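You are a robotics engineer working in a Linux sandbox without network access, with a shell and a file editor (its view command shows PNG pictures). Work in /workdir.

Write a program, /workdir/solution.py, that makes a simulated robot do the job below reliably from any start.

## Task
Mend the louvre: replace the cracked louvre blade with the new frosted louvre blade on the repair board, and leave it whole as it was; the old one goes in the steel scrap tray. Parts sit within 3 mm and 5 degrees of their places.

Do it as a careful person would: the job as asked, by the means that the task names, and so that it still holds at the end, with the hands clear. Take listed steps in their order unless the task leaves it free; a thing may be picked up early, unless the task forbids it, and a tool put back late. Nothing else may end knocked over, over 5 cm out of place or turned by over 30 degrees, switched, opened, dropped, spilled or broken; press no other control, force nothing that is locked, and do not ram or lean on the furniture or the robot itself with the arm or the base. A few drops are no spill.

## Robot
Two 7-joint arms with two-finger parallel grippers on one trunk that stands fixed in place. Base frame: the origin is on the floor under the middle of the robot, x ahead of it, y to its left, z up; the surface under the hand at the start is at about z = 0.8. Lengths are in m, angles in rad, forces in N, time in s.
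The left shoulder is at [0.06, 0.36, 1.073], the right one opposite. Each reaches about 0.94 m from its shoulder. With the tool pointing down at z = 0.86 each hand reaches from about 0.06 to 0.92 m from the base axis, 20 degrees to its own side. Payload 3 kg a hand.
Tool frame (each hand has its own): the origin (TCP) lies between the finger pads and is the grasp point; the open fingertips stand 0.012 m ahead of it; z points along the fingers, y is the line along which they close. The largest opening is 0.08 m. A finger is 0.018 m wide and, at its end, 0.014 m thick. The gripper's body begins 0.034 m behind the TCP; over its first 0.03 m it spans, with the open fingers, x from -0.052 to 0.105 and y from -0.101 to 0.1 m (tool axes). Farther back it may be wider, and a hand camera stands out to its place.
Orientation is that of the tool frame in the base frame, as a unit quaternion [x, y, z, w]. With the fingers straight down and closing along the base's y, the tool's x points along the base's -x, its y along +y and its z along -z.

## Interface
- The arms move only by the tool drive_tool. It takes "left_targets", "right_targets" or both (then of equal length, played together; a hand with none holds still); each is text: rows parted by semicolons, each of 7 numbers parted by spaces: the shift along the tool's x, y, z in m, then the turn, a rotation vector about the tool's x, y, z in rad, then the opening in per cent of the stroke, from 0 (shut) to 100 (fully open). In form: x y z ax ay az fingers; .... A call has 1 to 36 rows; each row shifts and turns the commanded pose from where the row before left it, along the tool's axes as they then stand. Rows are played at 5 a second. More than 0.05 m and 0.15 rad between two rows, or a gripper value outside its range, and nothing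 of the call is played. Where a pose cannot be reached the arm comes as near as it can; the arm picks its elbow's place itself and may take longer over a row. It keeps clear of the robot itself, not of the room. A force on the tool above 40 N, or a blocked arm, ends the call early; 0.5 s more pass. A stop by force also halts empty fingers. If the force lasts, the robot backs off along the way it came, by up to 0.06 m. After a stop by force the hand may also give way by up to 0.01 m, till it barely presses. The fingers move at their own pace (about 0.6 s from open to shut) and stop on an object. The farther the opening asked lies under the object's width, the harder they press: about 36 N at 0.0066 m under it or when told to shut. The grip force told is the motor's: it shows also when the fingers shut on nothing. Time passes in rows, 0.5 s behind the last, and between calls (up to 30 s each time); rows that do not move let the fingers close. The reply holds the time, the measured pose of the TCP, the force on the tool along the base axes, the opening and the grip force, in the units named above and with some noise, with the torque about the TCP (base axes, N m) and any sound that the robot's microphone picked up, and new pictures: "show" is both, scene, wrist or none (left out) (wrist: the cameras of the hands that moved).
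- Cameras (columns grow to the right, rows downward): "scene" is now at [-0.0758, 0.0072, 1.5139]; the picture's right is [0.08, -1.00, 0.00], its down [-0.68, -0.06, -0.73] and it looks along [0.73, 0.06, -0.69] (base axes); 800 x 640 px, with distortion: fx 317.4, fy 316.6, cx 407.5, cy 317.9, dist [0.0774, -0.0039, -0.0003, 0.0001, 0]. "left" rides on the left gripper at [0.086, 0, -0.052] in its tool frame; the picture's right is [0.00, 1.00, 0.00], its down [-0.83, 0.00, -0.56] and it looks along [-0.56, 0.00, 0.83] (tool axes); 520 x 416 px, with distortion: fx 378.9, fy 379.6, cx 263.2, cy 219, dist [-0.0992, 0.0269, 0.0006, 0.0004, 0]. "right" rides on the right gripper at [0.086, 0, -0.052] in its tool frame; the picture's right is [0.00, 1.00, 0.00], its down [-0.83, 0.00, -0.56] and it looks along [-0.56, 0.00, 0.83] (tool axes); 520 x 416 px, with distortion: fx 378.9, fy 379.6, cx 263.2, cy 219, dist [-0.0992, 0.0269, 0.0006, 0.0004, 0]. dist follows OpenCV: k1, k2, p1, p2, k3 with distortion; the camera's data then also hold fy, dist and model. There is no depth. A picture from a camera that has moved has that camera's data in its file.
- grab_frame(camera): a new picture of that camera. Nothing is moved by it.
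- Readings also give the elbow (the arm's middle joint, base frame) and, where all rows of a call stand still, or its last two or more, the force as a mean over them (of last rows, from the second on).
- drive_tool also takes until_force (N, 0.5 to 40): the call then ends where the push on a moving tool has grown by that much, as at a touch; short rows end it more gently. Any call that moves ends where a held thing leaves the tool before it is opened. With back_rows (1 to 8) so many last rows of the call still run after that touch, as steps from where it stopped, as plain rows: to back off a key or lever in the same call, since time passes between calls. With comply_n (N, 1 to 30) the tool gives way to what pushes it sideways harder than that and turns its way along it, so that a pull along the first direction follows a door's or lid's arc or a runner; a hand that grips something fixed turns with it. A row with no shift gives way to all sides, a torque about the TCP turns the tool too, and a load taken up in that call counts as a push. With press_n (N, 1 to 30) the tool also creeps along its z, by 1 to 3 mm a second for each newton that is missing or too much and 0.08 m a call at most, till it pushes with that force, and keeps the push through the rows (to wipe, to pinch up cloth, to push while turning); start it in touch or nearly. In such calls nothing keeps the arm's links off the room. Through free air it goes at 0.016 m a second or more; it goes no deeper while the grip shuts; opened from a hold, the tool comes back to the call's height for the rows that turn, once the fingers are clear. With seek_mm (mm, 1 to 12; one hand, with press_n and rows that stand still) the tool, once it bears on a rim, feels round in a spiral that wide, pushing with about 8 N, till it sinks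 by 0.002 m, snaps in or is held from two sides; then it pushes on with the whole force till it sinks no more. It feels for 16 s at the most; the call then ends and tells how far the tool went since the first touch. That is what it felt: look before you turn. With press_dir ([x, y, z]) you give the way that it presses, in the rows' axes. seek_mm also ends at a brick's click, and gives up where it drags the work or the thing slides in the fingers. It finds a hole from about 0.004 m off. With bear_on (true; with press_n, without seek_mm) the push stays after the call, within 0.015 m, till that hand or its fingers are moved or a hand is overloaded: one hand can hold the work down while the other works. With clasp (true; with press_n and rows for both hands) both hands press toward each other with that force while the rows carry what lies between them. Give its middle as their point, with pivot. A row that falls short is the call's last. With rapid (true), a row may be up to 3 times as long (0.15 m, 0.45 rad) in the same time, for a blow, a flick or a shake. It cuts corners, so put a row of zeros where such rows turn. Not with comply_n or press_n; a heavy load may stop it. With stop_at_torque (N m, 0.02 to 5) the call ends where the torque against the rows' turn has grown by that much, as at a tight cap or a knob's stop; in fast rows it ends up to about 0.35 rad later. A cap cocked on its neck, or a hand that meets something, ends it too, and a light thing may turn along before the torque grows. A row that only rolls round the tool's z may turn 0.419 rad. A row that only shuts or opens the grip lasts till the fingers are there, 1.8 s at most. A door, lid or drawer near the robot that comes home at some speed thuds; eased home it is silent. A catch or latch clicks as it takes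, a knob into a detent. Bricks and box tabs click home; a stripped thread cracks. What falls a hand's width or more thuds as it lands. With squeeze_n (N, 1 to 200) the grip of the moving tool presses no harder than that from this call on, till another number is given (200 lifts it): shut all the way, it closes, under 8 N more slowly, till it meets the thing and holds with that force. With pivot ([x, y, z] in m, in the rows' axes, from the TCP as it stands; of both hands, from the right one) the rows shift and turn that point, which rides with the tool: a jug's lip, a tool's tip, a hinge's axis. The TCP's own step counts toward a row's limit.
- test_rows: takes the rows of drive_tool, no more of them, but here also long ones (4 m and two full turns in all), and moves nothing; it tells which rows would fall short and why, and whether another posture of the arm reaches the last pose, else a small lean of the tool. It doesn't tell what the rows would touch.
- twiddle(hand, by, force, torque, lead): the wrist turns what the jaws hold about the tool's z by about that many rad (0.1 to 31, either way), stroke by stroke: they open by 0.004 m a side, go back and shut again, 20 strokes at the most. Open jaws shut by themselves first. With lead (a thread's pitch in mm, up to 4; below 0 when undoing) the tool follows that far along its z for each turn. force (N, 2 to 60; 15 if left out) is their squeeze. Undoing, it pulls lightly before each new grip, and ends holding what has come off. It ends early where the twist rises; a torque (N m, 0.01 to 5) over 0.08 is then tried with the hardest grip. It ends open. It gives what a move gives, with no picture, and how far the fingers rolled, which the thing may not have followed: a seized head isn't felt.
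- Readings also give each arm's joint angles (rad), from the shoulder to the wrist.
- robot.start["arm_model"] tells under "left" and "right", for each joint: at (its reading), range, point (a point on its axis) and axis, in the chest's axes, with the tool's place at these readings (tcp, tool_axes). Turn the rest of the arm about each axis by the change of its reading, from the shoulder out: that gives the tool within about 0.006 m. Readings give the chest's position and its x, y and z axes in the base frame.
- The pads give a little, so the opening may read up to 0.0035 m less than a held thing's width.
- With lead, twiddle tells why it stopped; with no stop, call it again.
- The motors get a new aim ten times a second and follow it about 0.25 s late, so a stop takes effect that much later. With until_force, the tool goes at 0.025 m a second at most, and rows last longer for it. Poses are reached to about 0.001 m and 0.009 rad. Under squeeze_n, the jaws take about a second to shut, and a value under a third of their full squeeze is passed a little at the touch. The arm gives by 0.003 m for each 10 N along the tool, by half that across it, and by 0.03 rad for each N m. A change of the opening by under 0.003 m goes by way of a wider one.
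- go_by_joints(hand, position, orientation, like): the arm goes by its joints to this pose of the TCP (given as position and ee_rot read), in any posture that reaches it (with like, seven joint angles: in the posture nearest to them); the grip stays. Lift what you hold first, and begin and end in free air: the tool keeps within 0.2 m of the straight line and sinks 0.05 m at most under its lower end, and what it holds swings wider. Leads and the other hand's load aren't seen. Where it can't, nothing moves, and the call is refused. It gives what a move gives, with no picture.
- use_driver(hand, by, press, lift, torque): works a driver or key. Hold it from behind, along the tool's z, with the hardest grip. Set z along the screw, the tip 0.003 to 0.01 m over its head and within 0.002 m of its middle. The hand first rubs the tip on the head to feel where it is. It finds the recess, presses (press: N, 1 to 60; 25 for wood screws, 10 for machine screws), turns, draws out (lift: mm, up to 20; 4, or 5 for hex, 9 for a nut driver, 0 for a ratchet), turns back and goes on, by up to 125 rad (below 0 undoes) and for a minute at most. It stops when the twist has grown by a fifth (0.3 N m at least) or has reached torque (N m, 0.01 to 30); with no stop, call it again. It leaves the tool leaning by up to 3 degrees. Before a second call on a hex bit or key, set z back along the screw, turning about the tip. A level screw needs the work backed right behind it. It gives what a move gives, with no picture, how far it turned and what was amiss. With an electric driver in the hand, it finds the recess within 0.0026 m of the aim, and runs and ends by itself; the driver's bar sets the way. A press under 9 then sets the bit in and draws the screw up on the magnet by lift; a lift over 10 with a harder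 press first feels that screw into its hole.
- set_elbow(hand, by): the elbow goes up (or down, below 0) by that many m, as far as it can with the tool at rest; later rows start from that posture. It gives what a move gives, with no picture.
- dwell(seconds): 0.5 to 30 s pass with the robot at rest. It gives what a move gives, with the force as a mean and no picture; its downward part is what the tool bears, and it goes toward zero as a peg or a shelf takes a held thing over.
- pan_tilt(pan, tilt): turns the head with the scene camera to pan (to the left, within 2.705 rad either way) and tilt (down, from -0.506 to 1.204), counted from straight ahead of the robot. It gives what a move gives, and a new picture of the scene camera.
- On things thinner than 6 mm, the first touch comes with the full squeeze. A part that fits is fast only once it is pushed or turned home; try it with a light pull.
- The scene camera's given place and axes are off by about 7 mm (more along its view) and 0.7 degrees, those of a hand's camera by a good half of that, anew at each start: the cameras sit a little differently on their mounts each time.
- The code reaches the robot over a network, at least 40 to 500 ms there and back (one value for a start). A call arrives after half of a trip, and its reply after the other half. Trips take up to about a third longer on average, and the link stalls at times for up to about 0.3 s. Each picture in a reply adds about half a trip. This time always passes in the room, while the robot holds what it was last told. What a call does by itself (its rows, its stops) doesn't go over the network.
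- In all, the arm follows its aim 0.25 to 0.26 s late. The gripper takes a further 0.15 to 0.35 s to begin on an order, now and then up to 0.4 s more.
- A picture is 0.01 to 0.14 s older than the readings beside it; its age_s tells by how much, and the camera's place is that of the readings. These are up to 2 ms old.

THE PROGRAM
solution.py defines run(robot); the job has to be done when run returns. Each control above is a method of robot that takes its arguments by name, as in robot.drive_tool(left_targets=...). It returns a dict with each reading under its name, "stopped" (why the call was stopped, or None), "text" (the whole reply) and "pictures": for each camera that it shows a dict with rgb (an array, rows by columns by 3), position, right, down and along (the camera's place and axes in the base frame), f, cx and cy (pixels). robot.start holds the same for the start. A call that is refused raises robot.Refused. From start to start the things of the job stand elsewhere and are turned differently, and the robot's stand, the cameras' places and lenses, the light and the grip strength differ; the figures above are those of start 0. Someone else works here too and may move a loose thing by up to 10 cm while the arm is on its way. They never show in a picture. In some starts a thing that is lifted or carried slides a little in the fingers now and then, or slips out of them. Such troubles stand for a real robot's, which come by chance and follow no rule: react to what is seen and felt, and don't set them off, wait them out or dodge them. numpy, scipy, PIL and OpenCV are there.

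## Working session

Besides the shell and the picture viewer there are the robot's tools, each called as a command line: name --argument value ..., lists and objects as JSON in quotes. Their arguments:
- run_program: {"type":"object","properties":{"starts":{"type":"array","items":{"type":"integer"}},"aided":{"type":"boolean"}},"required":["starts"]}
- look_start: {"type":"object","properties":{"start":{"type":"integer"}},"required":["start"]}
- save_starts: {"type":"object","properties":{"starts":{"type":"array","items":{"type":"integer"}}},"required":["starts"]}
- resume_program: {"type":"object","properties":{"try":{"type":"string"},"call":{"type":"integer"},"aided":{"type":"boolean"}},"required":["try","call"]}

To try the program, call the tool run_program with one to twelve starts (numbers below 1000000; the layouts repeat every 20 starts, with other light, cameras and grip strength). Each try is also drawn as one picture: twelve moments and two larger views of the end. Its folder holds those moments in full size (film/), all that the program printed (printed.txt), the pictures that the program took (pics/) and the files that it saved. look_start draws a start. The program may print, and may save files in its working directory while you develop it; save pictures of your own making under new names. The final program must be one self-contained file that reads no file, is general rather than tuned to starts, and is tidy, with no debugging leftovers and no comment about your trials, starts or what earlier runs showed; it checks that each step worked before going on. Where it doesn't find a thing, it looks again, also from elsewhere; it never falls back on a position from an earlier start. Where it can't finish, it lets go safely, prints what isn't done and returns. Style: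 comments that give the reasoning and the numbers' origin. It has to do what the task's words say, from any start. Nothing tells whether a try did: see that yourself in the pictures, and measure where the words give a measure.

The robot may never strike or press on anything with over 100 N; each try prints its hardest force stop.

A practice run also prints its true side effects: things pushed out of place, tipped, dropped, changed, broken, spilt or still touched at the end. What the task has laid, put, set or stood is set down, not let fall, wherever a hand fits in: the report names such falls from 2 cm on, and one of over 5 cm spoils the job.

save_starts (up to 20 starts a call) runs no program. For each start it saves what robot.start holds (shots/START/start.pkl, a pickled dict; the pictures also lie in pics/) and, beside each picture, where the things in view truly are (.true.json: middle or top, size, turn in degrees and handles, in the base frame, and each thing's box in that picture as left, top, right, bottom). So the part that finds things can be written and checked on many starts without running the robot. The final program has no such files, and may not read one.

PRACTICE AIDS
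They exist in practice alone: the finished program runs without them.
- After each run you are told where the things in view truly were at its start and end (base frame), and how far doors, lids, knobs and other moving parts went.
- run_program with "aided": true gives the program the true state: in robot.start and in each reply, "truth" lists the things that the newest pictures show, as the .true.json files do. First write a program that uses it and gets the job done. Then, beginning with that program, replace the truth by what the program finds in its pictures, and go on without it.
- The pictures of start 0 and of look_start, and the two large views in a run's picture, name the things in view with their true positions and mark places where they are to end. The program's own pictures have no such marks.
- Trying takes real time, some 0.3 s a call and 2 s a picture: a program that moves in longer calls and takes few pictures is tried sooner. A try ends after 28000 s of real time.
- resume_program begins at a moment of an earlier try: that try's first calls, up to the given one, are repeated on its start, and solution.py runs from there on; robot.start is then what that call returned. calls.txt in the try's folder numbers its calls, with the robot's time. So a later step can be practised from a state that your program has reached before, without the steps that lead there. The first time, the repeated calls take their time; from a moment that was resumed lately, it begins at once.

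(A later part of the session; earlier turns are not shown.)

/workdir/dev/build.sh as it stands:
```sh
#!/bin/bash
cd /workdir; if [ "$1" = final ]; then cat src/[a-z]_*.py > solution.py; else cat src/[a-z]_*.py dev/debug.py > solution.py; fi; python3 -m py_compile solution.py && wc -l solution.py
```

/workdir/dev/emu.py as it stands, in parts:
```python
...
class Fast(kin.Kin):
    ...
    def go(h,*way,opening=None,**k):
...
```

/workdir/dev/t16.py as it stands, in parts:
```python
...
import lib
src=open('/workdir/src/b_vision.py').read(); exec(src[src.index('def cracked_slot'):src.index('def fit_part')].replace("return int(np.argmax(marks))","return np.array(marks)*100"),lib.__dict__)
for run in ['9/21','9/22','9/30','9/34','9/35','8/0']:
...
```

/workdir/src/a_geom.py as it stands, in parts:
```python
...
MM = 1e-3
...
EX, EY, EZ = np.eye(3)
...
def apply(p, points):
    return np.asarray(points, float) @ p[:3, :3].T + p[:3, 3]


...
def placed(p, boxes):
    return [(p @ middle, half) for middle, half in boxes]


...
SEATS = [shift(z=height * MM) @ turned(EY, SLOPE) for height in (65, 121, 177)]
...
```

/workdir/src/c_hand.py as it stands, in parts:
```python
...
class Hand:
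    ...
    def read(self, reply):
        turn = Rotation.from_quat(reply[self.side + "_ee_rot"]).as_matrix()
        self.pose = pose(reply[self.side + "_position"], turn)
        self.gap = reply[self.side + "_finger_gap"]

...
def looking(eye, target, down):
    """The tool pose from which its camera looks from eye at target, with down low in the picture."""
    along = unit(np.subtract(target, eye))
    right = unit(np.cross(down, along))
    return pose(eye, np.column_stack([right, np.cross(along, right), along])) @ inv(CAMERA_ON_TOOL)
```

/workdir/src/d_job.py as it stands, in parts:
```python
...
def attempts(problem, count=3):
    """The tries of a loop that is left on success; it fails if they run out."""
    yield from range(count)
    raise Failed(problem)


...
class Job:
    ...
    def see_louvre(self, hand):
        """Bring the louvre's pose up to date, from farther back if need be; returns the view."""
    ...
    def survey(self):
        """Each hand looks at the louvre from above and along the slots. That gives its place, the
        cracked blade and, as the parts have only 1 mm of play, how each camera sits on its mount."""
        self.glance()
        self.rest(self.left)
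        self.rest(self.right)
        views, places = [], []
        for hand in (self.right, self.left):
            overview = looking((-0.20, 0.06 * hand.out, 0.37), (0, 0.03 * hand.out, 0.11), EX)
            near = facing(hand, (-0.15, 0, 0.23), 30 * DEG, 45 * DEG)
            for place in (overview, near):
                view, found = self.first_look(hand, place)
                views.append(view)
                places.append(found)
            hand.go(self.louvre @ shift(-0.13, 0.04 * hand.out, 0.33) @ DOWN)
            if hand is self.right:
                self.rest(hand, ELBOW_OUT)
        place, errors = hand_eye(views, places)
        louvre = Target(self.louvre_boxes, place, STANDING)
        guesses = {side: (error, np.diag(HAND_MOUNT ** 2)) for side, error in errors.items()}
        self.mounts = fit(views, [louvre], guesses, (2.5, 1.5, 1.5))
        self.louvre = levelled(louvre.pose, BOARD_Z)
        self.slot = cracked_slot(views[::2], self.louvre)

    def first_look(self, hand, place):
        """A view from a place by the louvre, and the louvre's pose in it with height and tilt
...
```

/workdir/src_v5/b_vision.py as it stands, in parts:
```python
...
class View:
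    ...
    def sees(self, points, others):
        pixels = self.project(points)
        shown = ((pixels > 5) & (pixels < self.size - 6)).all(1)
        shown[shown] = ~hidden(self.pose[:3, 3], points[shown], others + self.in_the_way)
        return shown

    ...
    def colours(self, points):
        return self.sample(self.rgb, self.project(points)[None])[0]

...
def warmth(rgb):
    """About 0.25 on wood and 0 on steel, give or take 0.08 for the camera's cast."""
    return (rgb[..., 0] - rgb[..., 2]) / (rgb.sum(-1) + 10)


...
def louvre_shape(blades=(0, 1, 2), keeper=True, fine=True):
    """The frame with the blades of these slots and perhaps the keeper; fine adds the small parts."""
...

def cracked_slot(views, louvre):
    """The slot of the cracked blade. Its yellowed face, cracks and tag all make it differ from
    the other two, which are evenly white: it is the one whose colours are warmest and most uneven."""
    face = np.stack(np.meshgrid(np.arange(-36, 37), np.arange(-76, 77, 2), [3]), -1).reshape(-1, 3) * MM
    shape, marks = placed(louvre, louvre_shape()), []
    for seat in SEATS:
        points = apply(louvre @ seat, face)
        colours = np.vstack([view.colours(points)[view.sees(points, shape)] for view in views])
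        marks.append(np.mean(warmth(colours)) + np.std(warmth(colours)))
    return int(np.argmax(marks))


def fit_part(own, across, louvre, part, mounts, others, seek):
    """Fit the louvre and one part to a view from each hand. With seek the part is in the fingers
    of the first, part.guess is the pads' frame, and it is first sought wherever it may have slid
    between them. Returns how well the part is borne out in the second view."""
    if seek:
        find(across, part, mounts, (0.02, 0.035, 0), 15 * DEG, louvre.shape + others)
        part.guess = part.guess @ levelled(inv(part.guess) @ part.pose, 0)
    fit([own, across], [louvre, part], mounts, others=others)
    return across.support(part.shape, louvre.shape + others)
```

```bash
cd /workdir && cp -r src src_v6 && python3 - <<'EOF'
import re
p='src/b_vision.py'; s=open(p).read()
old=s[s.index('def cracked_slot'):s.index('def fit_part')]
new='''def cracked_slot(views, louvre):
    """The slot of the cracked blade, or None. Its yellowed face, cracks and tag make its colours
    warmer and more uneven than those of a whole, evenly white one: by 0.02 to 0.06 on this
    measure, where two whole blades differ by 0.012 at most."""
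    face = np.stack(np.meshgrid(np.arange(-36, 37), np.arange(-76, 77, 2), [3]), -1).reshape(-1, 3) * MM
    shape, marks = placed(louvre, louvre_shape()), []
    for seat in SEATS:
        points = apply(louvre @ seat, face)
        warm = np.concatenate([warmth(view.colours(points))[view.sees(points, shape)] for view in views])
        if not len(warm):
            return None
        marks.append(warm.mean() + warm.std())
    return int(np.argmax(marks)) if max(marks) - np.median(marks) > 0.013 else None


'''
s=s.replace(old,new); open(p,'w').write(s)
p='src/d_job.py'; s=open(p).read()
s=s.replace('''        self.slot = cracked_slot(views[::2], self.louvre)

''','''        self.pick_slot(views[::2])

    def pick_slot(self, views):
        """Tell the cracked blade from the whole ones, with more looks from above if these leave doubt."""
        waiting = self.left.aim
        for attempt in attempts("the cracked blade was not told from the whole ones"):
            if attempt:
                self.left.go(self.louvre @ looking((-0.20, 0.06 - 0.04 * attempt, 0.36), (0, 0, 0.11), EX))
                views = [self.see_louvre(self.left)]
                self.left.go(waiting)
            self.slot = cracked_slot(views, self.louvre)
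            if self.slot is not None:
                return

''')
open(p,'w').write(s)
EOF
cat dev/clr.py | head -80; cat dev/emu.py | head -120
```

```text
# clearances along the emulated motions
from emu import *
from scipy.spatial import cKDTree
from arm import cyl
_U={}
def UNIT(h):
    k=tuple(np.round(h,4))
    if k not in _U: _U[k]=edge_points([(np.eye(4),h)],0.008)[0]
    return _U[k]
def pts(boxes): return np.vstack([apply(m,UNIT(h)) for m,h in boxes if len(UNIT(h))])
def fast(some,others):
    if not(some and others): return 1
    ca,cb=np.array([m[:3,3] for m,_ in some]),np.array([m[:3,3] for m,_ in others]); ra,rb=np.array([np.linalg.norm(h) for _,h in some]),np.array([np.linalg.norm(h) for _,h in others])
    near=np.linalg.norm(ca[:,None]-cb,axis=2)<ra[:,None]+rb+0.02
    if not near.any(): return 1
    A=[b for b,k in zip(some,near.any(1)) if k]; B=[b for b,k in zip(others,near.any(0)) if k]
    return min(dist(pts(A),B),dist(pts(B),A))
def cloud(K,q,s,P):
    L,*_=links(K,q,s); u=P[3]-P[1]
    return np.vstack([*L.values()]),cyl(P[1],u,0.065,0,np.linalg.norm(u)+0.05,10)
def check(seed,res):
    fr,rk,tr=layout(seed); K,rows,notes=follow(seed); last={}; C={}
    stack=[box((162,262),(-60,150),(-10,167),rk)]; bench=[box((-400,400),(-600,600),(-30,0),fr)]; got=False
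    def rec(r,k,v,lim):
        if v<lim: d=res.setdefault((r['at'],r['side'][0],k),{}); d[seed]=min(d.get(seed,9),v)
    for r in rows:
        s=r['side']; o='left' if s=='right' else 'right'; g=r['pose']
        if s in last and not r['way'] and difference(last[s],g)[0]<0.03 and difference(last[s],g)[1]<0.15: continue
        last[s]=g; got|=s=='left' and len(r['load'])==1
        sh=placed(g,hand_shape(r['gap'])); ld=placed(g,r['load']); op,og,ol=r['other']; osh=placed(op,hand_shape(og))
        lou=placed(fr,louvre_shape(r['blades'],r['keeper'],False)+PIN); rack=placed(rk,RACK+RACK_BLOCK+([] if got else placed(RACK_SEAT,BLADE))); tray=placed(tr,TRAY)
        rec(r,'body-louvre',fast(sh[4:],lou),0.008); rec(r,'body-rest',fast(sh[4:],rack+tray+stack),0.010); rec(r,'body-bench',pts(sh[4:])[:,2].min()-BOARD_Z,0.02)
        rec(r,'fing',fast(sh[:4],lou+rack+tray),0.004)
        rec(r,'load',fast(ld,lou+rack+tray+stack),0.012); rec(r,'load-hand',fast(ld,osh+ol),0.02); rec(r,'hand-oload',fast(sh,ol),0.02)
        for k in (s,o):
            if k not in C or C[k][0] is not r['q'][k]:
                f,u=cloud(K[k],r['q'][k],k,r['P'][k]); allp=np.vstack([f,u,pts(sh if k==s else osh)]); C[k]=(r['q'][k],f,allp,cKDTree(allp))
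        rec(r,'arm-things',dist(C[s][1],lou+stack+ol),0.012); rec(r,'arm-bench',C[s][1][:,2].min()-BOARD_Z,0.05)
        if ld: rec(r,'load-arm',dist(C[o][2],ld),0.02)
        rec(r,'arms',C[o][3].query(C[s][2][::2],distance_upper_bound=0.06)[0].min(),0.05)
        if 'swing' in r: rec(r,'swing',-r['swing'],-1.3)
        rec(r,'jump',-r['jump'],-0.6)
if __name__=='__main__':
    res={}; S=seeds(int(sys.argv[2]))[int(sys.argv[1]):]
    for seed in S: check(seed,res)
    src=''.join(open(f).read() for f in sorted(glob.glob('/workdir/src/[a-y]_*.py'))).split('\n')
    for k,d in sorted(res.items(),key=lambda r:int(r[0][0].split('/')[0].split(':')[1])):
        v=np.array(list(d.values()))
        if np.ptp(v)<0.003 and len(d)>0.8*len(S): print(*k,'all',round(v.min()*1e3)); continue
        print(*k,len(d),{i:round(v*1e3) for i,v in sorted(d.items(),key=lambda x:x[1])[:7]},'|',src[int(k[0].split('/')[0].split(':')[1])-1].strip()[:40])
# run the job's motions on a layout without the robot, following them with the arms' least-motion rule
from lib import *
import lib, kin, os, collections
from arm import links, dist, PIN
exec(open('/workdir/src/z_run.py').read(),lib.__dict__)
STARTS=[pickle.load(open(f'/workdir/shots/{i}/start.pkl','rb')) for i in range(20)]
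def random_layout(seed):
    g=np.random.default_rng(seed); u=lambda a:g.uniform(-a,a)
    stack=np.array([g.choice([.625,.675,.725,.775,.825]),g.choice([.165,.215,.265,.315,.365])])
    board=pose((stack[0]-.247+u(.035),stack[1]-.26+u(.042),BOARD_Z),(0,0,u(7)*DEG))
    return board@pose((u(.04),.023+u(.035),0),(0,0,u(25)*DEG)),board@shift(y=.21),board@shift(y=-.21)
def layout(seed): return truth(seed) if seed<20 else random_layout(seed)
def shoulder_distance(fr):
    w=apply(fr,(-0.283,0,0))[:2]; return min(np.linalg.norm(w-(0.06,y)) for y in(0.36,-0.36))
def seeds(n,least=0.24,most=9):
    out=list(range(20)) if most>1 else []; seed=20
    while len(out)<n:
        if least<shoulder_distance(layout(seed)[0])<most: out.append(seed)
        seed+=1
    return out
def skew(a): return np.array([[0,-a[2],a[1]],[a[2],0,-a[0]],[-a[1],a[0],0]])
class Fast(kin.Kin):
    def __init__(s,*a): super().__init__(*a); s.S=np.array([skew(x) for x in s.ax]); s.S2=s.S@s.S
    def fk(s,q):
        d=(q-s.at)[:,None,None]; Q=np.eye(3)+np.sin(d)*s.S+(1-np.cos(d))*s.S2
        R=np.eye(3); t=np.zeros(3); P=np.empty((7,3)); A=np.empty((7,3))
        for i in range(7):
            P[i]=R@s.pt[i]+t; A[i]=R@s.ax[i]; R=R@Q[i]; t=P[i]-R@s.pt[i]
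        p=R@s.tcp+t; D=p-P
        J=np.array([A[:,1]*D[:,2]-A[:,2]*D[:,1],A[:,2]*D[:,0]-A[:,0]*D[:,2],A[:,0]*D[:,1]-A[:,1]*D[:,0],*A.T])
        return p,R@s.R,J,P
def step(K,q,T):
    for it in range(12):
        p,B,J,P=K.fk(q); M=T[:3,:3]@B.T; e=np.r_[T[:3,3]-p,M[2,1]/2-M[1,2]/2,M[0,2]/2-M[2,0]/2,M[1,0]/2-M[0,1]/2]
        if e@e<4e-6 and it: break
        dq=J.T@np.linalg.solve(J@J.T+1e-5*np.eye(6),e)
        stuck=((q>=K.lim[:,1]-1e-6)&(dq>0))|((q<=K.lim[:,0]+1e-6)&(dq<0))
        if stuck.any(): J=J*~stuck; dq=J.T@np.linalg.solve(J@J.T+1e-5*np.eye(6),e)
        q=np.clip(q+dq*min(1,0.3/np.abs(dq).max()),K.lim[:,0],K.lim[:,1])
    K.err=np.linalg.norm(e[:3])+0.1*np.linalg.norm(e[3:])
    return q,P
def path(a,b):
    di,an=difference(a,b); n=int(max(1,np.ceil(di/0.035),np.ceil(an/0.13)))
    Rs=a[:3,:3]@Rotation.from_rotvec(np.outer(np.arange(1,n+1)/n,rotvec(inv(a)@b))).as_matrix()
    return [pose(a[:3,3]+(k+1)/n*(b[:3,3]-a[:3,3]),Rs[k]) for k in range(n)]
def where():
    f=sys._getframe(2); n=[]
    while f:
        if isinstance(f.f_locals.get('self'),lib.Job): n.append(f'{f.f_code.co_name}:{f.f_lineno}')
        f=f.f_back
    return '/'.join(n[::-1][:2])
LIKE=eval(os.environ['LIKE']) if 'LIKE' in os.environ else lib.ELBOW_OUT
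UP=eval(os.environ['UP']) if 'UP' in os.environ else lib.ELBOW_UP
_clear=lib.clearance
CACHE=pickle.load(open('clearcache.pkl','rb')) if os.path.exists('clearcache.pkl') else {}
def cached(a,b):
    k=hash(np.round([np.r_[m[:3].ravel(),h] for m,h in a+b[:1]],4).tobytes().hex()[:0]) , float(np.round([np.r_[m[:3].ravel(),h] for m,h in a+b[:1]],4).ravel()@np.sqrt(np.arange(15*(len(a)+1))+1.))
    k=round(k[1],6)
    if k not in CACHE: CACHE[k]=_clear(a,b)
    return CACHE[k]
lib.clearance=cached
def follow(seed,slot=1):
    fr,rk,tr=layout(seed); st=STARTS[seed%20]; K={s:Fast(st,s) for s in('left','right')}; Q={s:K[s].at.copy() for s in K}
    P={s:K[s].fk(Q[s])[3] for s in K}; rows=[]; J=[None]; notes=[]
    class R:
        class Refused(Exception): pass
        start=st
    def go(h,*way,opening=None,**k):
        if opening is not None: h.opening=opening
        j=J[0]; o=j.other(h); s=h.side; at=where()
        for w in way:
            ps=path(h.aim,w)
            for T in ps:
                q0=Q[s]; Q[s],P[s]=step(K[s],Q[s],T)
                rows.append(dict(side=s,at=at,pose=T,way=T is ps[-1],gap=max(h.opening,h.width if h.load else 0),load=placed(h.grip,h.load),other=(o.pose,o.gap,placed(o.held,o.load)),blades=set(j.blades),keeper=j.keeper_in,
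                                 err=K[s].err,jump=np.abs(Q[s]-q0).max(),q=dict(Q),P=dict(P),margin=np.minimum(Q[s]-K[s].lim[:,0],K[s].lim[:,1]-Q[s])))
            h.aim=h.pose=w
        h.gap=max(h.opening,h.width if h.load else 0); return False
    def reaches(h,*way):
        q=Q[h.side]
        for a,b in zip([h.aim,*way],way):
            for T in path(a,b):
                q,_=step(K[h.side],q,T)
                if K[h.side].err>0.003: notes.append('no '+where()); return False
        return True
    def elbow(h,goal,like):
        s=h.side; j=J[0]; o=j.other(h); at=where(); q=np.array(LIKE if like is lib.ELBOW_OUT else UP,float); q0=Q[s].copy(); a=h.aim[:3,3]; b=goal[:3,3]
        for _ in range(4): q,_P=step(K[s],q,goal)
        dev=sink=0; n=int(max(2,np.abs(q-q0).max()/0.1))
        for t in np.linspace(0,1,n+1)[1:]:
            Q[s]=q0+t*(q-q0); p,B,_,P[s]=K[s].fk(Q[s]); u=np.clip((p-a)@(b-a)/((b-a)@(b-a)+1e-9),0,1)
            dev=max(dev,np.linalg.norm(p-a-u*(b-a))); sink=max(sink,min(a[2],b[2])-p[2])
            rows.append(dict(side=s,at=at,pose=pose(p,B),way=t==1,gap=max(h.opening,h.width if h.load else 0),load=placed(h.grip,h.load),other=(o.pose,o.gap,placed(o.held,o.load)),blades=set(j.blades),keeper=j.keeper_in,
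                err=0,jump=0,q=dict(Q),P=dict(P),margin=np.minimum(Q[s]-K[s].lim[:,0],K[s].lim[:,1]-Q[s])))
        notes.append(('swing',at,s,round(dev,3),round(sink,3),q0.round(1).tolist())); h.aim=h.pose=goal
    def play(h,steps,**o): go(h,*[s[0] for s in steps[::6]+steps[-1:]],opening=steps[-1][1])
    def take(h,shape,place,width):
        h.load,h.grip,h.width=shape,inv(h.pose)@place,width; h.gap=width; return True
    def fingers(h,op,squeeze=200): h.opening=op; h.gap=max(op,0.005)
    H=lib.Hand; H.go=H.feel=go; H.lower_into=lambda h,g,d,hops:go(h,shift(z=d+0.005)@g,g) or True; H.play=play; H.take=take; H.fingers=fingers; H.settle=lambda h:None; H.reaches=reaches; H.swing=elbow
    lib.spot_louvre=lambda v:fr; lib.search=lambda *a,**k:[rk]; lib.fit=lambda v,t,m,*a,**k:m; lib.head_view=lambda r:None
    def _find(v,t,*a,**k):
        if len(t.boxes)>5: t.pose=fr
        return 1
    lib.find=_find; lib.hand_eye=lambda v,p:(fr,{}); lib.spot_tray=lambda *a:tr; lib.Job.see_louvre=lambda *a:None; lib.cracked_slot=lambda *a:slot
    Jb=lib.Job; Jb.look=lambda s,h:None; Jb.measure=lambda s,h:None; Jb.sits=lambda *a:True; Jb.still_there=lambda *a:True
    Jb.locate=lambda s,v,b,g,*a,**k:fr if len(b)>8 else rk
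    init=Jb.__dict__.get('_i',Jb.__init__); Jb._i=init
    def ini(s,r): init(s,r); J[0]=s
    Jb.__init__=ini
    pl=Jb.__dict__.get('_p',Jb.place_at_rack); Jb._p=pl
    def place(s,r): x=pl(s,r); notes.append(('rack',round(x[0]*1e3),round(x[1]/DEG))); return x
    Jb.place_at_rack=place
    lib.run(R()); return K,rows,notes
def name(seed): return '%d%s'%(seed,str(np.round(xyy(layout(seed)[0])).astype(int).tolist()).replace(' ',''))
if __name__=='__main__':
    bad=collections.defaultdict(list); N=int(sys.argv[1]); nb=0; LIM=float(os.environ.get('LIM',0.3)); racks=[]
    for seed in seeds(N,*map(float,sys.argv[2:])):
        K,rows,notes=follow(seed); racks+=[(seed,*n[1:]) for n in notes if n[0]=='rack' and n[2]]
        for n in notes:
```

```bash
cd /workdir && dev/build.sh && cd dev && time OMP_NUM_THREADS=1 timeout 560 python3 clr.py 0 20 2>&1 | cut -c1-200
```

```text
1360 solution.py
lift_keeper:953 l body-louvre all 4
lift_keeper:953 r body-louvre all 4
lift_keeper:963 l load all 2
lift_keeper:963 r load all 2
lift_keeper:964 l load all 2
lift_keeper:964 r load all 2
refit_keeper:1003/seat_keeper:981 r arms 20 {14: 37, 4: 48, 5: 48, 8: 48, 16: 48, 17: 48, 10: 48} | self.seat_keeper(hand)
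refit_keeper:1003/seat_keeper:984 l load all 3
refit_keeper:1003/seat_keeper:986 l load all -5
refit_keeper:1003/seat_keeper:991 l arms all 43
refit_keeper:1003/seat_keeper:993 r arms all 47
refit_keeper:1003/seat_keeper:981 l arms all 45
refit_keeper:1003/seat_keeper:984 r load all 3
refit_keeper:1003/seat_keeper:986 r load all -5
refit_keeper:1003/seat_keeper:991 r arms all 46
refit_keeper:1003/seat_keeper:993 l arms all 49
refit_keeper:1003/seat_keeper:984 l arms 1 {14: 47} | self.seat_keeper(hand)
refit_keeper:1003/seat_keeper:986 l arms 1 {14: 48} | self.seat_keeper(hand)
pull_old_blade:1012 r arms 1 {17: 46} | hand.go(*self.way_round(hand)[::-1], sel
pull_old_blade:1018 r body-louvre all 5
pull_old_blade:1025 r body-louvre all 5
pull_old_blade:1025 r fing all -5
pull_old_blade:1026 r body-louvre all 6
pull_old_blade:1026 r fing all 3
pull_old_blade:1031 r load all 0
scrap_old_blade:1073/lay_in_tray:1056 r load all 3
scrap_old_blade:1073/lay_in_tray:1063 r fing all -3
take_new_blade:1164 l jump 1 {10: -662} | hand.go(*way_in, opening=0.025, step=0.0
take_new_blade:1165/grip:1149 l fing 15 {1: -2, 5: -2, 9: -2, 2: -2, 0: -2, 4: -2, 18: -2} | if self.still_there(hand, RACK + RACK_BL
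take_new_blade:1165/grip:1141 l body-rest 3 {14: 6, 15: 6, 7: 9} | if self.still_there(hand, RACK + RACK_BL
insert_blade:1208/start_blade:1191 l load all 8
insert_blade:1208/start_blade:1193 l load all 6
insert_blade:1208/start_blade:1201 l load all 1
insert_blade:1208/start_blade:1201 l body-louvre all 6
insert_blade:1216 l body-louvre all 5
real	3m18.299s
user	3m14.438s
sys	0m0.352s
```

run_program --starts '[201,203,204,205,209,211,213,216,218,202]'

```text
start 201: the program ran to its end; ended at 410 s after 192 calls; force stops 0; side effects: none; picture: runs/027_start201/film.png
truly, at the start (base frame, m): louvre frame middle [0.476, -0.05, 0.933], turned -72.0 degrees; frosted louvre blade middle [0.476, -0.05, 0.874], turned -72.0 degrees; frosted louvre blade middle [0.448, 0.144, 0.857], turned 2.0 degrees; frosted louvre blade middle [0.476, -0.05, 0.986], turned -72.0 degrees; red keeper bar middle [0.474, -0.116, 0.956], turned -72.0 degrees; cracked louvre blade middle [0.476, -0.05, 0.93], turned -72.0 degrees; steel scrap tray top [0.465, -0.276, 0.813], turned -88.0 degrees; top square of the stack middle [0.675, 0.166, 0.973], turned -89.0 degrees; stacked glass square middle [0.677, 0.165, 0.968], turned -90.0 degrees; stacked glass square middle [0.674, 0.167, 0.963], turned -90.0 degrees; stacked glass square middle [0.674, 0.166, 0.958], turned -90.0 degrees; stacked glass square middle [0.674, 0.164, 0.953], turned -89.0 degrees; stacked glass square middle [0.674, 0.165, 0.948], turned -89.0 degrees; stacked glass square middle [0.674, 0.166, 0.943], turned -89.0 degrees; stacked glass square middle [0.672, 0.165, 0.938], turned -89.0 degrees; stacked glass square middle [0.673, 0.166, 0.933], turned -89.0 degrees
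truly, at the end (base frame, m): louvre frame middle [0.476, -0.05, 0.933], turned -72.0 degrees; frosted louvre blade middle [0.476, -0.05, 0.874], turned -72.0 degrees; frosted louvre blade middle [0.476, -0.05, 0.93], turned -72.0 degrees; frosted louvre blade middle [0.476, -0.05, 0.986], turned -72.0 degrees; red keeper bar middle [0.473, -0.115, 0.956], turned -73.0 degrees; cracked louvre blade middle [0.458, -0.261, 0.815], turned -178.0 degrees; steel scrap tray top [0.465, -0.274, 0.813], turned -88.0 degrees; second square of the single glass strip middle [0.411, -0.499, 0.802], turned -91.0 degrees; top square of the stack middle [0.675, 0.166, 0.973], turned -89.0 degrees; stacked glass square middle [0.677, 0.165, 0.968], turned -90.0 degrees; stacked glass square middle [0.674, 0.167, 0.963], turned -90.0 degrees; stacked glass square middle [0.674, 0.166, 0.958], turned -90.0 degrees; first square of the single glass strip middle [0.302, -0.497, 0.802], turned -91.0 degrees; stacked glass square middle [0.674, 0.164, 0.953], turned -89.0 degrees; stacked glass square middle [0.674, 0.165, 0.948], turned -89.0 degrees; stacked glass square middle [0.674, 0.166, 0.943], turned -89.0 degrees

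start 203: the program ran to its end; ended at 330 s after 180 calls; force stops 0; side effects: none; picture: runs/027_start203/film.png
truly, at the start (base frame, m): louvre frame middle [0.391, -0.026, 0.933], turned -84.0 degrees; frosted louvre blade middle [0.391, -0.026, 0.874], turned -84.0 degrees; frosted louvre blade middle [0.385, 0.193, 0.857], turned 0.0 degrees; frosted louvre blade middle [0.391, -0.026, 0.986], turned -84.0 degrees; red keeper bar middle [0.376, -0.09, 0.956], turned -84.0 degrees; cracked louvre blade middle [0.391, -0.026, 0.93], turned -84.0 degrees; steel scrap tray top [0.385, -0.227, 0.813], turned -90.0 degrees; top square of the stack middle [0.625, 0.216, 0.973], turned -89.0 degrees; stacked glass square middle [0.627, 0.215, 0.968], turned -90.0 degrees; stacked glass square middle [0.624, 0.217, 0.963], turned -90.0 degrees; stacked glass square middle [0.624, 0.216, 0.958], turned -90.0 degrees; stacked glass square middle [0.624, 0.214, 0.953], turned -89.0 degrees; stacked glass square middle [0.624, 0.215, 0.948], turned -89.0 degrees; stacked glass square middle [0.624, 0.216, 0.943], turned -89.0 degrees; stacked glass square middle [0.622, 0.215, 0.938], turned -89.0 degrees; stacked glass square middle [0.623, 0.216, 0.933], turned -89.0 degrees
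truly, at the end (base frame, m): louvre frame middle [0.391, -0.026, 0.933], turned -84.0 degrees; frosted louvre blade middle [0.391, -0.026, 0.874], turned -84.0 degrees; frosted louvre blade middle [0.391, -0.025, 0.93], turned -84.0 degrees; frosted louvre blade middle [0.391, -0.026, 0.986], turned -84.0 degrees; red keeper bar middle [0.377, -0.089, 0.956], turned -84.0 degrees; cracked louvre blade middle [0.381, -0.212, 0.815], turned 180.0 degrees; steel scrap tray top [0.385, -0.226, 0.813], turned -90.0 degrees; top square of the stack middle [0.625, 0.216, 0.973], turned -89.0 degrees; stacked glass square middle [0.627, 0.215, 0.968], turned -90.0 degrees; stacked glass square middle [0.624, 0.217, 0.963], turned -90.0 degrees; stacked glass square middle [0.624, 0.216, 0.958], turned -90.0 degrees; stacked glass square middle [0.624, 0.214, 0.953], turned -89.0 degrees; stacked glass square middle [0.624, 0.215, 0.948], turned -89.0 degrees; stacked glass square middle [0.624, 0.216, 0.943], turned -89.0 degrees; stacked glass square middle [0.622, 0.215, 0.938], turned -89.0 degrees; stacked glass square middle [0.623, 0.216, 0.933], turned -89.0 degrees

start 204: the program ran to its end; ended at 402 s after 197 calls; force stops 0; side effects: none; picture: runs/027_start204/film.png
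truly, at the start (base frame, m): louvre frame middle [0.381, -0.036, 0.933], turned -108.0 degrees; frosted louvre blade middle [0.381, -0.036, 0.874], turned -108.0 degrees; frosted louvre blade middle [0.367, 0.143, 0.857], turned -3.0 degrees; frosted louvre blade middle [0.381, -0.036, 0.986], turned -108.0 degrees; red keeper bar middle [0.342, -0.089, 0.956], turned -108.0 degrees; cracked louvre blade middle [0.381, -0.036, 0.93], turned -108.0 degrees; steel scrap tray top [0.348, -0.277, 0.813], turned -93.0 degrees; top square of the stack middle [0.625, 0.216, 0.973], turned -89.0 degrees; stacked glass square middle [0.627, 0.215, 0.968], turned -90.0 degrees; stacked glass square middle [0.624, 0.217, 0.963], turned -90.0 degrees; stacked glass square middle [0.624, 0.216, 0.958], turned -90.0 degrees; stacked glass square middle [0.624, 0.214, 0.953], turned -89.0 degrees; stacked glass square middle [0.624, 0.215, 0.948], turned -89.0 degrees; stacked glass square middle [0.624, 0.216, 0.943], turned -89.0 degrees; stacked glass square middle [0.622, 0.215, 0.938], turned -89.0 degrees; stacked glass square middle [0.623, 0.216, 0.933], turned -89.0 degrees
truly, at the end (base frame, m): louvre frame middle [0.381, -0.036, 0.933], turned -108.0 degrees; frosted louvre blade middle [0.381, -0.036, 0.874], turned -108.0 degrees; frosted louvre blade middle [0.381, -0.036, 0.93], turned -108.0 degrees; frosted louvre blade middle [0.381, -0.036, 0.986], turned -108.0 degrees; red keeper bar middle [0.341, -0.089, 0.956], turned -108.0 degrees; cracked louvre blade middle [0.344, -0.261, 0.815], turned 177.0 degrees; steel scrap tray top [0.348, -0.275, 0.813], turned -93.0 degrees; top square of the stack middle [0.625, 0.216, 0.973], turned -89.0 degrees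; stacked glass square middle [0.627, 0.215, 0.968], turned -90.0 degrees; stacked glass square middle [0.624, 0.217, 0.963], turned -90.0 degrees; stacked glass square middle [0.624, 0.216, 0.958], turned -90.0 degrees; stacked glass square middle [0.624, 0.214, 0.953], turned -89.0 degrees; stacked glass square middle [0.624, 0.215, 0.948], turned -89.0 degrees; stacked glass square middle [0.624, 0.216, 0.943], turned -89.0 degrees; stacked glass square middle [0.622, 0.215, 0.938], turned -89.0 degrees; stacked glass square middle [0.623, 0.216, 0.933], turned -89.0 degrees

start 205: the program ran to its end; ended at 347 s after 189 calls; force stops 0; side effects: none; picture: runs/027_start205/film.png
truly, at the start (base frame, m): louvre frame middle [0.426, 0.004, 0.933], turned -95.0 degrees; frosted louvre blade middle [0.426, 0.004, 0.874], turned -95.0 degrees; frosted louvre blade middle [0.428, 0.171, 0.857], turned -2.0 degrees; frosted louvre blade middle [0.426, 0.004, 0.986], turned -95.0 degrees; red keeper bar middle [0.399, -0.056, 0.956], turned -95.0 degrees; cracked louvre blade middle [0.426, 0.004, 0.93], turned -95.0 degrees; steel scrap tray top [0.413, -0.249, 0.813], turned -92.0 degrees; top square of the stack middle [0.675, 0.265, 0.973], turned -89.0 degrees; stacked glass square middle [0.677, 0.265, 0.968], turned -90.0 degrees; stacked glass square middle [0.674, 0.267, 0.963], turned -90.0 degrees; stacked glass square middle [0.674, 0.266, 0.958], turned -90.0 degrees; stacked glass square middle [0.674, 0.264, 0.953], turned -89.0 degrees; stacked glass square middle [0.674, 0.265, 0.948], turned -89.0 degrees; stacked glass square middle [0.674, 0.265, 0.943], turned -89.0 degrees; stacked glass square middle [0.672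, 0.265, 0.938], turned -89.0 degrees; stacked glass square middle [0.673, 0.265, 0.933], turned -89.0 degrees
truly, at the end (base frame, m): louvre frame middle [0.426, 0.004, 0.933], turned -95.0 degrees; frosted louvre blade middle [0.426, 0.004, 0.874], turned -95.0 degrees; frosted louvre blade middle [0.426, 0.005, 0.93], turned -95.0 degrees; frosted louvre blade middle [0.426, 0.004, 0.986], turned -95.0 degrees; red keeper bar middle [0.399, -0.056, 0.956], turned -96.0 degrees; cracked louvre blade middle [0.41, -0.234, 0.815], turned 178.0 degrees; steel scrap tray top [0.413, -0.248, 0.813], turned -92.0 degrees; top square of the stack middle [0.675, 0.265, 0.973], turned -89.0 degrees; stacked glass square middle [0.677, 0.265, 0.968], turned -90.0 degrees; stacked glass square middle [0.674, 0.267, 0.963], turned -90.0 degrees; stacked glass square middle [0.674, 0.266, 0.958], turned -90.0 degrees; stacked glass square middle [0.674, 0.264, 0.953], turned -89.0 degrees; stacked glass square middle [0.674, 0.265, 0.948], turned -89.0 degrees; second square of the single glass strip middle [0.411, -0.399, 0.802], turned -91.0 degrees; stacked glass square middle [0.674, 0.265, 0.943], turned -89.0 degrees; stacked glass square middle [0.672, 0.265, 0.938], turned -89.0 degrees

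start 209: the program ran to its end; ended at 432 s after 201 calls; force stops 0; side effects: none; picture: runs/027_start209/film.png
truly, at the start (base frame, m): louvre frame middle [0.437, -0.024, 0.933], turned -107.0 degrees; frosted louvre blade middle [0.437, -0.024, 0.874], turned -107.0 degrees; frosted louvre blade middle [0.461, 0.154, 0.857], turned -2.0 degrees; frosted louvre blade middle [0.437, -0.024, 0.986], turned -107.0 degrees; red keeper bar middle [0.398, -0.078, 0.956], turned -107.0 degrees; cracked louvre blade middle [0.437, -0.024, 0.93], turned -107.0 degrees; steel scrap tray top [0.445, -0.266, 0.813], turned -92.0 degrees; top square of the stack middle [0.725, 0.166, 0.973], turned -89.0 degrees; stacked glass square middle [0.727, 0.165, 0.968], turned -90.0 degrees; stacked glass square middle [0.724, 0.167, 0.963], turned -90.0 degrees; stacked glass square middle [0.724, 0.166, 0.958], turned -90.0 degrees; stacked glass square middle [0.724, 0.164, 0.953], turned -89.0 degrees; stacked glass square middle [0.724, 0.165, 0.948], turned -89.0 degrees; stacked glass square middle [0.724, 0.166, 0.943], turned -89.0 degrees; stacked glass square middle [0.722, 0.165, 0.938], turned -89.0 degrees; stacked glass square middle [0.723, 0.166, 0.933], turned -89.0 degrees
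truly, at the end (base frame, m): louvre frame middle [0.436, -0.024, 0.933], turned -107.0 degrees; frosted louvre blade middle [0.437, -0.024, 0.874], turned -107.0 degrees; frosted louvre blade middle [0.437, -0.023, 0.93], turned -107.0 degrees; frosted louvre blade middle [0.437, -0.024, 0.986], turned -107.0 degrees; red keeper bar middle [0.398, -0.078, 0.956], turned -106.0 degrees; cracked louvre blade middle [0.441, -0.251, 0.815], turned 178.0 degrees; steel scrap tray top [0.445, -0.265, 0.813], turned -92.0 degrees; first square of the single glass strip middle [0.352, -0.497, 0.802], turned -91.0 degrees; second square of the single glass strip middle [0.461, -0.499, 0.802], turned -91.0 degrees; steel scrap tray middle [0.445, -0.265, 0.826], turned -92.0 degrees; third square of the single glass strip middle [0.57, -0.501, 0.802], turned -91.0 degrees; top square of the stack middle [0.725, 0.166, 0.973], turned -89.0 degrees

start 211: the program ran to its end; ended at 374 s after 201 calls; force stops 0; side effects: none; picture: runs/027_start211/film.png
truly, at the start (base frame, m): louvre frame middle [0.584, 0.021, 0.933], turned -92.0 degrees; frosted louvre blade middle [0.584, 0.021, 0.874], turned -92.0 degrees; frosted louvre blade middle [0.594, 0.197, 0.857], turned -4.0 degrees; frosted louvre blade middle [0.584, 0.021, 0.986], turned -92.0 degrees; red keeper bar middle [0.56, -0.04, 0.956], turned -92.0 degrees; cracked louvre blade middle [0.584, 0.021, 0.93], turned -92.0 degrees; steel scrap tray top [0.565, -0.222, 0.813], turned -94.0 degrees; steel scrap tray middle [0.565, -0.222, 0.826], turned -94.0 degrees; top square of the stack middle [0.825, 0.216, 0.973], turned -89.0 degrees; leaflet middle [0.869, -0.12,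 0.933], turned -94.0 degrees; stacked glass square middle [0.824, 0.217, 0.963], turned -90.0 degrees; stacked glass square middle [0.827, 0.215, 0.968], turned -90.0 degrees; stacked glass square middle [0.824, 0.216, 0.958], turned -90.0 degrees; stacked glass square middle [0.824, 0.214, 0.953], turned -89.0 degrees; stacked glass square middle [0.824, 0.215, 0.948], turned -89.0 degrees; stacked glass square middle [0.824, 0.216, 0.943], turned -89.0 degrees
truly, at the end (base frame, m): louvre frame middle [0.584, 0.021, 0.933], turned -92.0 degrees; frosted louvre blade middle [0.584, 0.021, 0.874], turned -92.0 degrees; frosted louvre blade middle [0.584, 0.022, 0.93], turned -92.0 degrees; frosted louvre blade middle [0.584, 0.021, 0.986], turned -92.0 degrees; red keeper bar middle [0.561, -0.041, 0.956], turned -93.0 degrees; cracked louvre blade middle [0.562, -0.206, 0.815], turned 176.0 degrees; steel scrap tray top [0.565, -0.22, 0.813], turned -94.0 degrees; first square of the single glass strip middle [0.452, -0.447, 0.802], turned -91.0 degrees; second square of the single glass strip middle [0.561, -0.449, 0.802], turned -91.0 degrees; steel scrap tray middle [0.565, -0.22, 0.826], turned -94.0 degrees

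start 213: the program ran to its end; ended at 399 s after 200 calls; force stops 0; side effects: none; picture: runs/027_start213/film.png
truly, at the start (base frame, m): louvre frame middle [0.381, -0.118, 0.933], turned -105.0 degrees; frosted louvre blade middle [0.382, -0.118, 0.874], turned -105.0 degrees; frosted louvre blade middle [0.386, 0.084, 0.857], turned 1.0 degrees; frosted louvre blade middle [0.382, -0.118, 0.986], turned -105.0 degrees; red keeper bar middle [0.345, -0.172, 0.956], turned -105.0 degrees; cracked louvre blade middle [0.382, -0.118, 0.93], turned -105.0 degrees; steel scrap tray top [0.393, -0.336, 0.813], turned -89.0 degrees; top square of the stack middle [0.625, 0.166, 0.973], turned -89.0 degrees; stacked glass square middle [0.627, 0.165, 0.968], turned -90.0 degrees; stacked glass square middle [0.624, 0.167, 0.963], turned -90.0 degrees; stacked glass square middle [0.624, 0.166, 0.958], turned -90.0 degrees; stacked glass square middle [0.624, 0.164, 0.953], turned -89.0 degrees; stacked glass square middle [0.624, 0.165, 0.948], turned -89.0 degrees; stacked glass square middle [0.624, 0.166, 0.943], turned -89.0 degrees; stacked glass square middle [0.622, 0.165, 0.938], turned -89.0 degrees; stacked glass square middle [0.623, 0.166, 0.933], turned -89.0 degrees
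truly, at the end (base frame, m): louvre frame middle [0.382, -0.118, 0.933], turned -105.0 degrees; frosted louvre blade middle [0.382, -0.118, 0.874], turned -105.0 degrees; frosted louvre blade middle [0.382, -0.117, 0.93], turned -105.0 degrees; frosted louvre blade middle [0.382, -0.118, 0.986], turned -105.0 degrees; red keeper bar middle [0.344, -0.173, 0.956], turned -105.0 degrees; cracked louvre blade middle [0.388, -0.32, 0.815], turned -179.0 degrees; steel scrap tray top [0.393, -0.334, 0.813], turned -89.0 degrees; top square of the stack middle [0.625, 0.166, 0.973], turned -89.0 degrees; stacked glass square middle [0.627, 0.165, 0.968], turned -90.0 degrees; stacked glass square middle [0.624, 0.167, 0.963], turned -90.0 degrees; stacked glass square middle [0.624, 0.166, 0.958], turned -90.0 degrees; stacked glass square middle [0.624, 0.164, 0.953], turned -89.0 degrees; stacked glass square middle [0.624, 0.165, 0.948], turned -89.0 degrees; stacked glass square middle [0.624, 0.166, 0.943], turned -89.0 degrees; stacked glass square middle [0.622, 0.165, 0.938], turned -89.0 degrees; stacked glass square middle [0.623, 0.166, 0.933], turned -89.0 degrees

start 216: the program ran to its end; ended at 382 s after 184 calls; force stops 0; side effects: none; picture: runs/027_start216/film.png
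truly, at the start (base frame, m): louvre frame middle [0.528, -0.044, 0.933], turned -101.0 degrees; frosted louvre blade middle [0.528, -0.044, 0.874], turned -101.0 degrees; frosted louvre blade middle [0.514, 0.17, 0.857], turned -7.0 degrees; frosted louvre blade middle [0.528, -0.044, 0.986], turned -101.0 degrees; red keeper bar middle [0.494, -0.1, 0.956], turned -101.0 degrees; cracked louvre blade middle [0.528, -0.044, 0.93], turned -101.0 degrees; steel scrap tray top [0.46, -0.246, 0.813], turned -97.0 degrees; top square of the stack middle [0.725, 0.215, 0.973], turned -89.0 degrees; stacked glass square middle [0.727, 0.215, 0.968], turned -90.0 degrees; stacked glass square middle [0.724, 0.217, 0.963], turned -90.0 degrees; stacked glass square middle [0.724, 0.216, 0.958], turned -90.0 degrees; stacked glass square middle [0.724, 0.214, 0.953], turned -89.0 degrees; stacked glass square middle [0.724, 0.215, 0.948], turned -89.0 degrees; stacked glass square middle [0.724, 0.215, 0.943], turned -89.0 degrees; stacked glass square middle [0.722, 0.215, 0.938], turned -89.0 degrees; stacked glass square middle [0.723, 0.215, 0.933], turned -89.0 degrees
truly, at the end (base frame, m): louvre frame middle [0.528, -0.044, 0.933], turned -101.0 degrees; frosted louvre blade middle [0.528, -0.044, 0.874], turned -101.0 degrees; frosted louvre blade middle [0.528, -0.042, 0.93], turned -101.0 degrees; frosted louvre blade middle [0.528, -0.044, 0.986], turned -101.0 degrees; red keeper bar middle [0.494, -0.101, 0.956], turned -102.0 degrees; cracked louvre blade middle [0.458, -0.232, 0.815], turned 173.0 degrees; steel scrap tray top [0.46, -0.246, 0.813], turned -97.0 degrees; first square of the single glass strip middle [0.352, -0.447, 0.802], turned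 -91.0 degrees; second square of the single glass strip middle [0.461, -0.449, 0.802], turned -91.0 degrees; top square of the stack middle [0.725, 0.215, 0.973], turned -89.0 degrees; stacked glass square middle [0.727, 0.215, 0.968], turned -90.0 degrees; stacked glass square middle [0.724, 0.217, 0.963], turned -90.0 degrees; stacked glass square middle [0.724, 0.216, 0.958], turned -90.0 degrees; stacked glass square middle [0.724, 0.214, 0.953], turned -89.0 degrees; third square of the single glass strip middle [0.57, -0.451, 0.802], turned -91.0 degrees; stacked glass square middle [0.724, 0.215, 0.948], turned -89.0 degrees

start 218: the program ran to its end; ended at 397 s after 188 calls; force stops 0; side effects: none; picture: runs/027_start218/film.png
truly, at the start (base frame, m): louvre frame middle [0.363, -0.017, 0.933], turned -106.0 degrees; frosted louvre blade middle [0.363, -0.017, 0.874], turned -106.0 degrees; frosted louvre blade middle [0.351, 0.148, 0.857], turned 3.0 degrees; frosted louvre blade middle [0.363, -0.017, 0.986], turned -106.0 degrees; red keeper bar middle [0.325, -0.071, 0.956], turned -106.0 degrees; cracked louvre blade middle [0.363, -0.017, 0.93], turned -106.0 degrees; steel scrap tray top [0.375, -0.271, 0.813], turned -87.0 degrees; top square of the stack middle [0.625, 0.165, 0.973], turned -89.0 degrees; stacked glass square middle [0.627, 0.165, 0.968], turned -90.0 degrees; stacked glass square middle [0.624, 0.167, 0.963], turned -90.0 degrees; stacked glass square middle [0.624, 0.166, 0.958], turned -90.0 degrees; stacked glass square middle [0.624, 0.164, 0.953], turned -89.0 degrees; stacked glass square middle [0.624, 0.165, 0.948], turned -89.0 degrees; stacked glass square middle [0.624, 0.165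, 0.943], turned -89.0 degrees; stacked glass square middle [0.622, 0.165, 0.938], turned -89.0 degrees; stacked glass square middle [0.623, 0.165, 0.933], turned -89.0 degrees
truly, at the end (base frame, m): louvre frame middle [0.363, -0.017, 0.933], turned -106.0 degrees; frosted louvre blade middle [0.363, -0.017, 0.874], turned -106.0 degrees; frosted louvre blade middle [0.363, -0.017, 0.93], turned -106.0 degrees; frosted louvre blade middle [0.363, -0.017, 0.986], turned -106.0 degrees; red keeper bar middle [0.326, -0.07, 0.955], turned -106.0 degrees; cracked louvre blade middle [0.369, -0.258, 0.815], turned -177.0 degrees; steel scrap tray top [0.375, -0.271, 0.813], turned -87.0 degrees; top square of the stack middle [0.625, 0.165, 0.973], turned -89.0 degrees; stacked glass square middle [0.627, 0.165, 0.968], turned -90.0 degrees; stacked glass square middle [0.624, 0.167, 0.963], turned -90.0 degrees; stacked glass square middle [0.624, 0.166, 0.958], turned -90.0 degrees; stacked glass square middle [0.624, 0.164, 0.953], turned -89.0 degrees; stacked glass square middle [0.624, 0.165, 0.948], turned -89.0 degrees; stacked glass square middle [0.624, 0.165, 0.943], turned -89.0 degrees; stacked glass square middle [0.622, 0.165, 0.938], turned -89.0 degrees; second square of the single glass strip middle [0.361, -0.499, 0.802], turned -91.0 degrees

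start 202: the program ran to its end; ended at 384 s after 188 calls; force stops 0; side effects: none; picture: runs/027_start202/film.png
truly, at the start (base frame, m): louvre frame middle [0.422, 0.075, 0.933], turned -87.0 degrees; frosted louvre blade middle [0.422, 0.075, 0.874], turned -87.0 degrees; frosted louvre blade middle [0.417, 0.23, 0.857], turned 4.0 degrees; frosted louvre blade middle [0.422, 0.075, 0.986], turned -87.0 degrees; red keeper bar middle [0.404, 0.012, 0.956], turned -87.0 degrees; cracked louvre blade middle [0.422, 0.075, 0.93], turned -87.0 degrees; steel scrap tray top [0.45, -0.189, 0.813], turned -86.0 degrees; top square of the stack middle [0.675, 0.316, 0.973], turned -89.0 degrees; stacked glass square middle [0.677, 0.315, 0.968], turned -90.0 degrees; stacked glass square middle [0.674, 0.317, 0.963], turned -90.0 degrees; stacked glass square middle [0.674, 0.316, 0.958], turned -90.0 degrees; stacked glass square middle [0.674, 0.314, 0.953], turned -89.0 degrees; stacked glass square middle [0.674, 0.315, 0.948], turned -89.0 degrees; stacked glass square middle [0.674, 0.316, 0.943], turned -89.0 degrees; stacked glass square middle [0.672, 0.315, 0.938], turned -89.0 degrees; stacked glass square middle [0.673, 0.316, 0.933], turned -89.0 degrees
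truly, at the end (base frame, m): louvre frame middle [0.422, 0.075, 0.933], turned -87.0 degrees; frosted louvre blade middle [0.422, 0.075, 0.874], turned -87.0 degrees; frosted louvre blade middle [0.422, 0.075, 0.93], turned -87.0 degrees; frosted louvre blade middle [0.422, 0.075, 0.986], turned -87.0 degrees; red keeper bar middle [0.404, 0.013, 0.956], turned -87.0 degrees; cracked louvre blade middle [0.444, -0.174, 0.815], turned -176.0 degrees; steel scrap tray top [0.45, -0.188, 0.813], turned -86.0 degrees; top square of the stack middle [0.675, 0.316, 0.973], turned -89.0 degrees; stacked glass square middle [0.677, 0.315, 0.968], turned -90.0 degrees; stacked glass square middle [0.674, 0.317, 0.963], turned -90.0 degrees; second square of the single glass strip middle [0.411, -0.349, 0.802], turned -91.0 degrees; stacked glass square middle [0.674, 0.316, 0.958], turned -90.0 degrees; stacked glass square middle [0.674, 0.314, 0.953], turned -89.0 degrees; stacked glass square middle [0.674, 0.315, 0.948], turned -89.0 degrees; stacked glass square middle [0.674, 0.316, 0.943], turned -89.0 degrees; steel scrap tray middle [0.45, -0.188, 0.826], turned -86.0 degrees
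```

```bash
cd /workdir && python3 dev/summ.py 27; for d in runs/027_*; do echo $d $(cat $d/printed.txt | head -5); done
```

```text
start201  LEFT#42(pull_old_blade) lK4 fit:see_new_blade4 0.36 lB-2 rK12 rK3
start202  lK3 rK3
start203  lK4 fit:see_new_blade4 0.26 lB2 rK4
start204  lK3 fit:seat_keeper20 0.59 find20:seat_keeper20 0.59 fit:see_new_blade4 0.39 rK3 fit:seat_keeper2 0.27 rK3
start205  lK3 fit:see_new_blade4 0.24 rK11 rK3
start209 wide fit:seat_keeper20 0.56 find20:seat_keeper20 0.56 fit:seat_keeper20 0.55 fit:seat_keeper20 0.57 find20:seat_keeper20 0.57 fit:seat_keeper20 0.57 lK3 fit:seat_keeper20 0.52 find20:seat_keeper20 0.52 fit:seat_keeper20 0.52 fit:seat_keeper20 0.49 find20:seat_keeper20 0.49 find120:seat_keeper20 0.48 fit:seat_keeper20 0.51 find20:seat_keeper20 0.52 fit:seat_keeper20 0.54 fit:see_new_blade4 0.35 lB10 rK5 rK4
start211  lK3 fit:see_new_blade4 0.38 lB9 rK13 rK3
start213  LEFT#30(lift_keeper) FAILED lift_keeper:964 ('a part slipped out of the left hand',) lK3 fit:see_new_blade4 0.18 rK2
start216  lK13 lK3 fit:see_new_blade4 0.22 rK3
start218  lK3 rK4
runs/027_start201
runs/027_start202
runs/027_start203
runs/027_start204
runs/027_start205
runs/027_start209
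runs/027_start211
runs/027_start213
runs/027_start216
runs/027_start218
```

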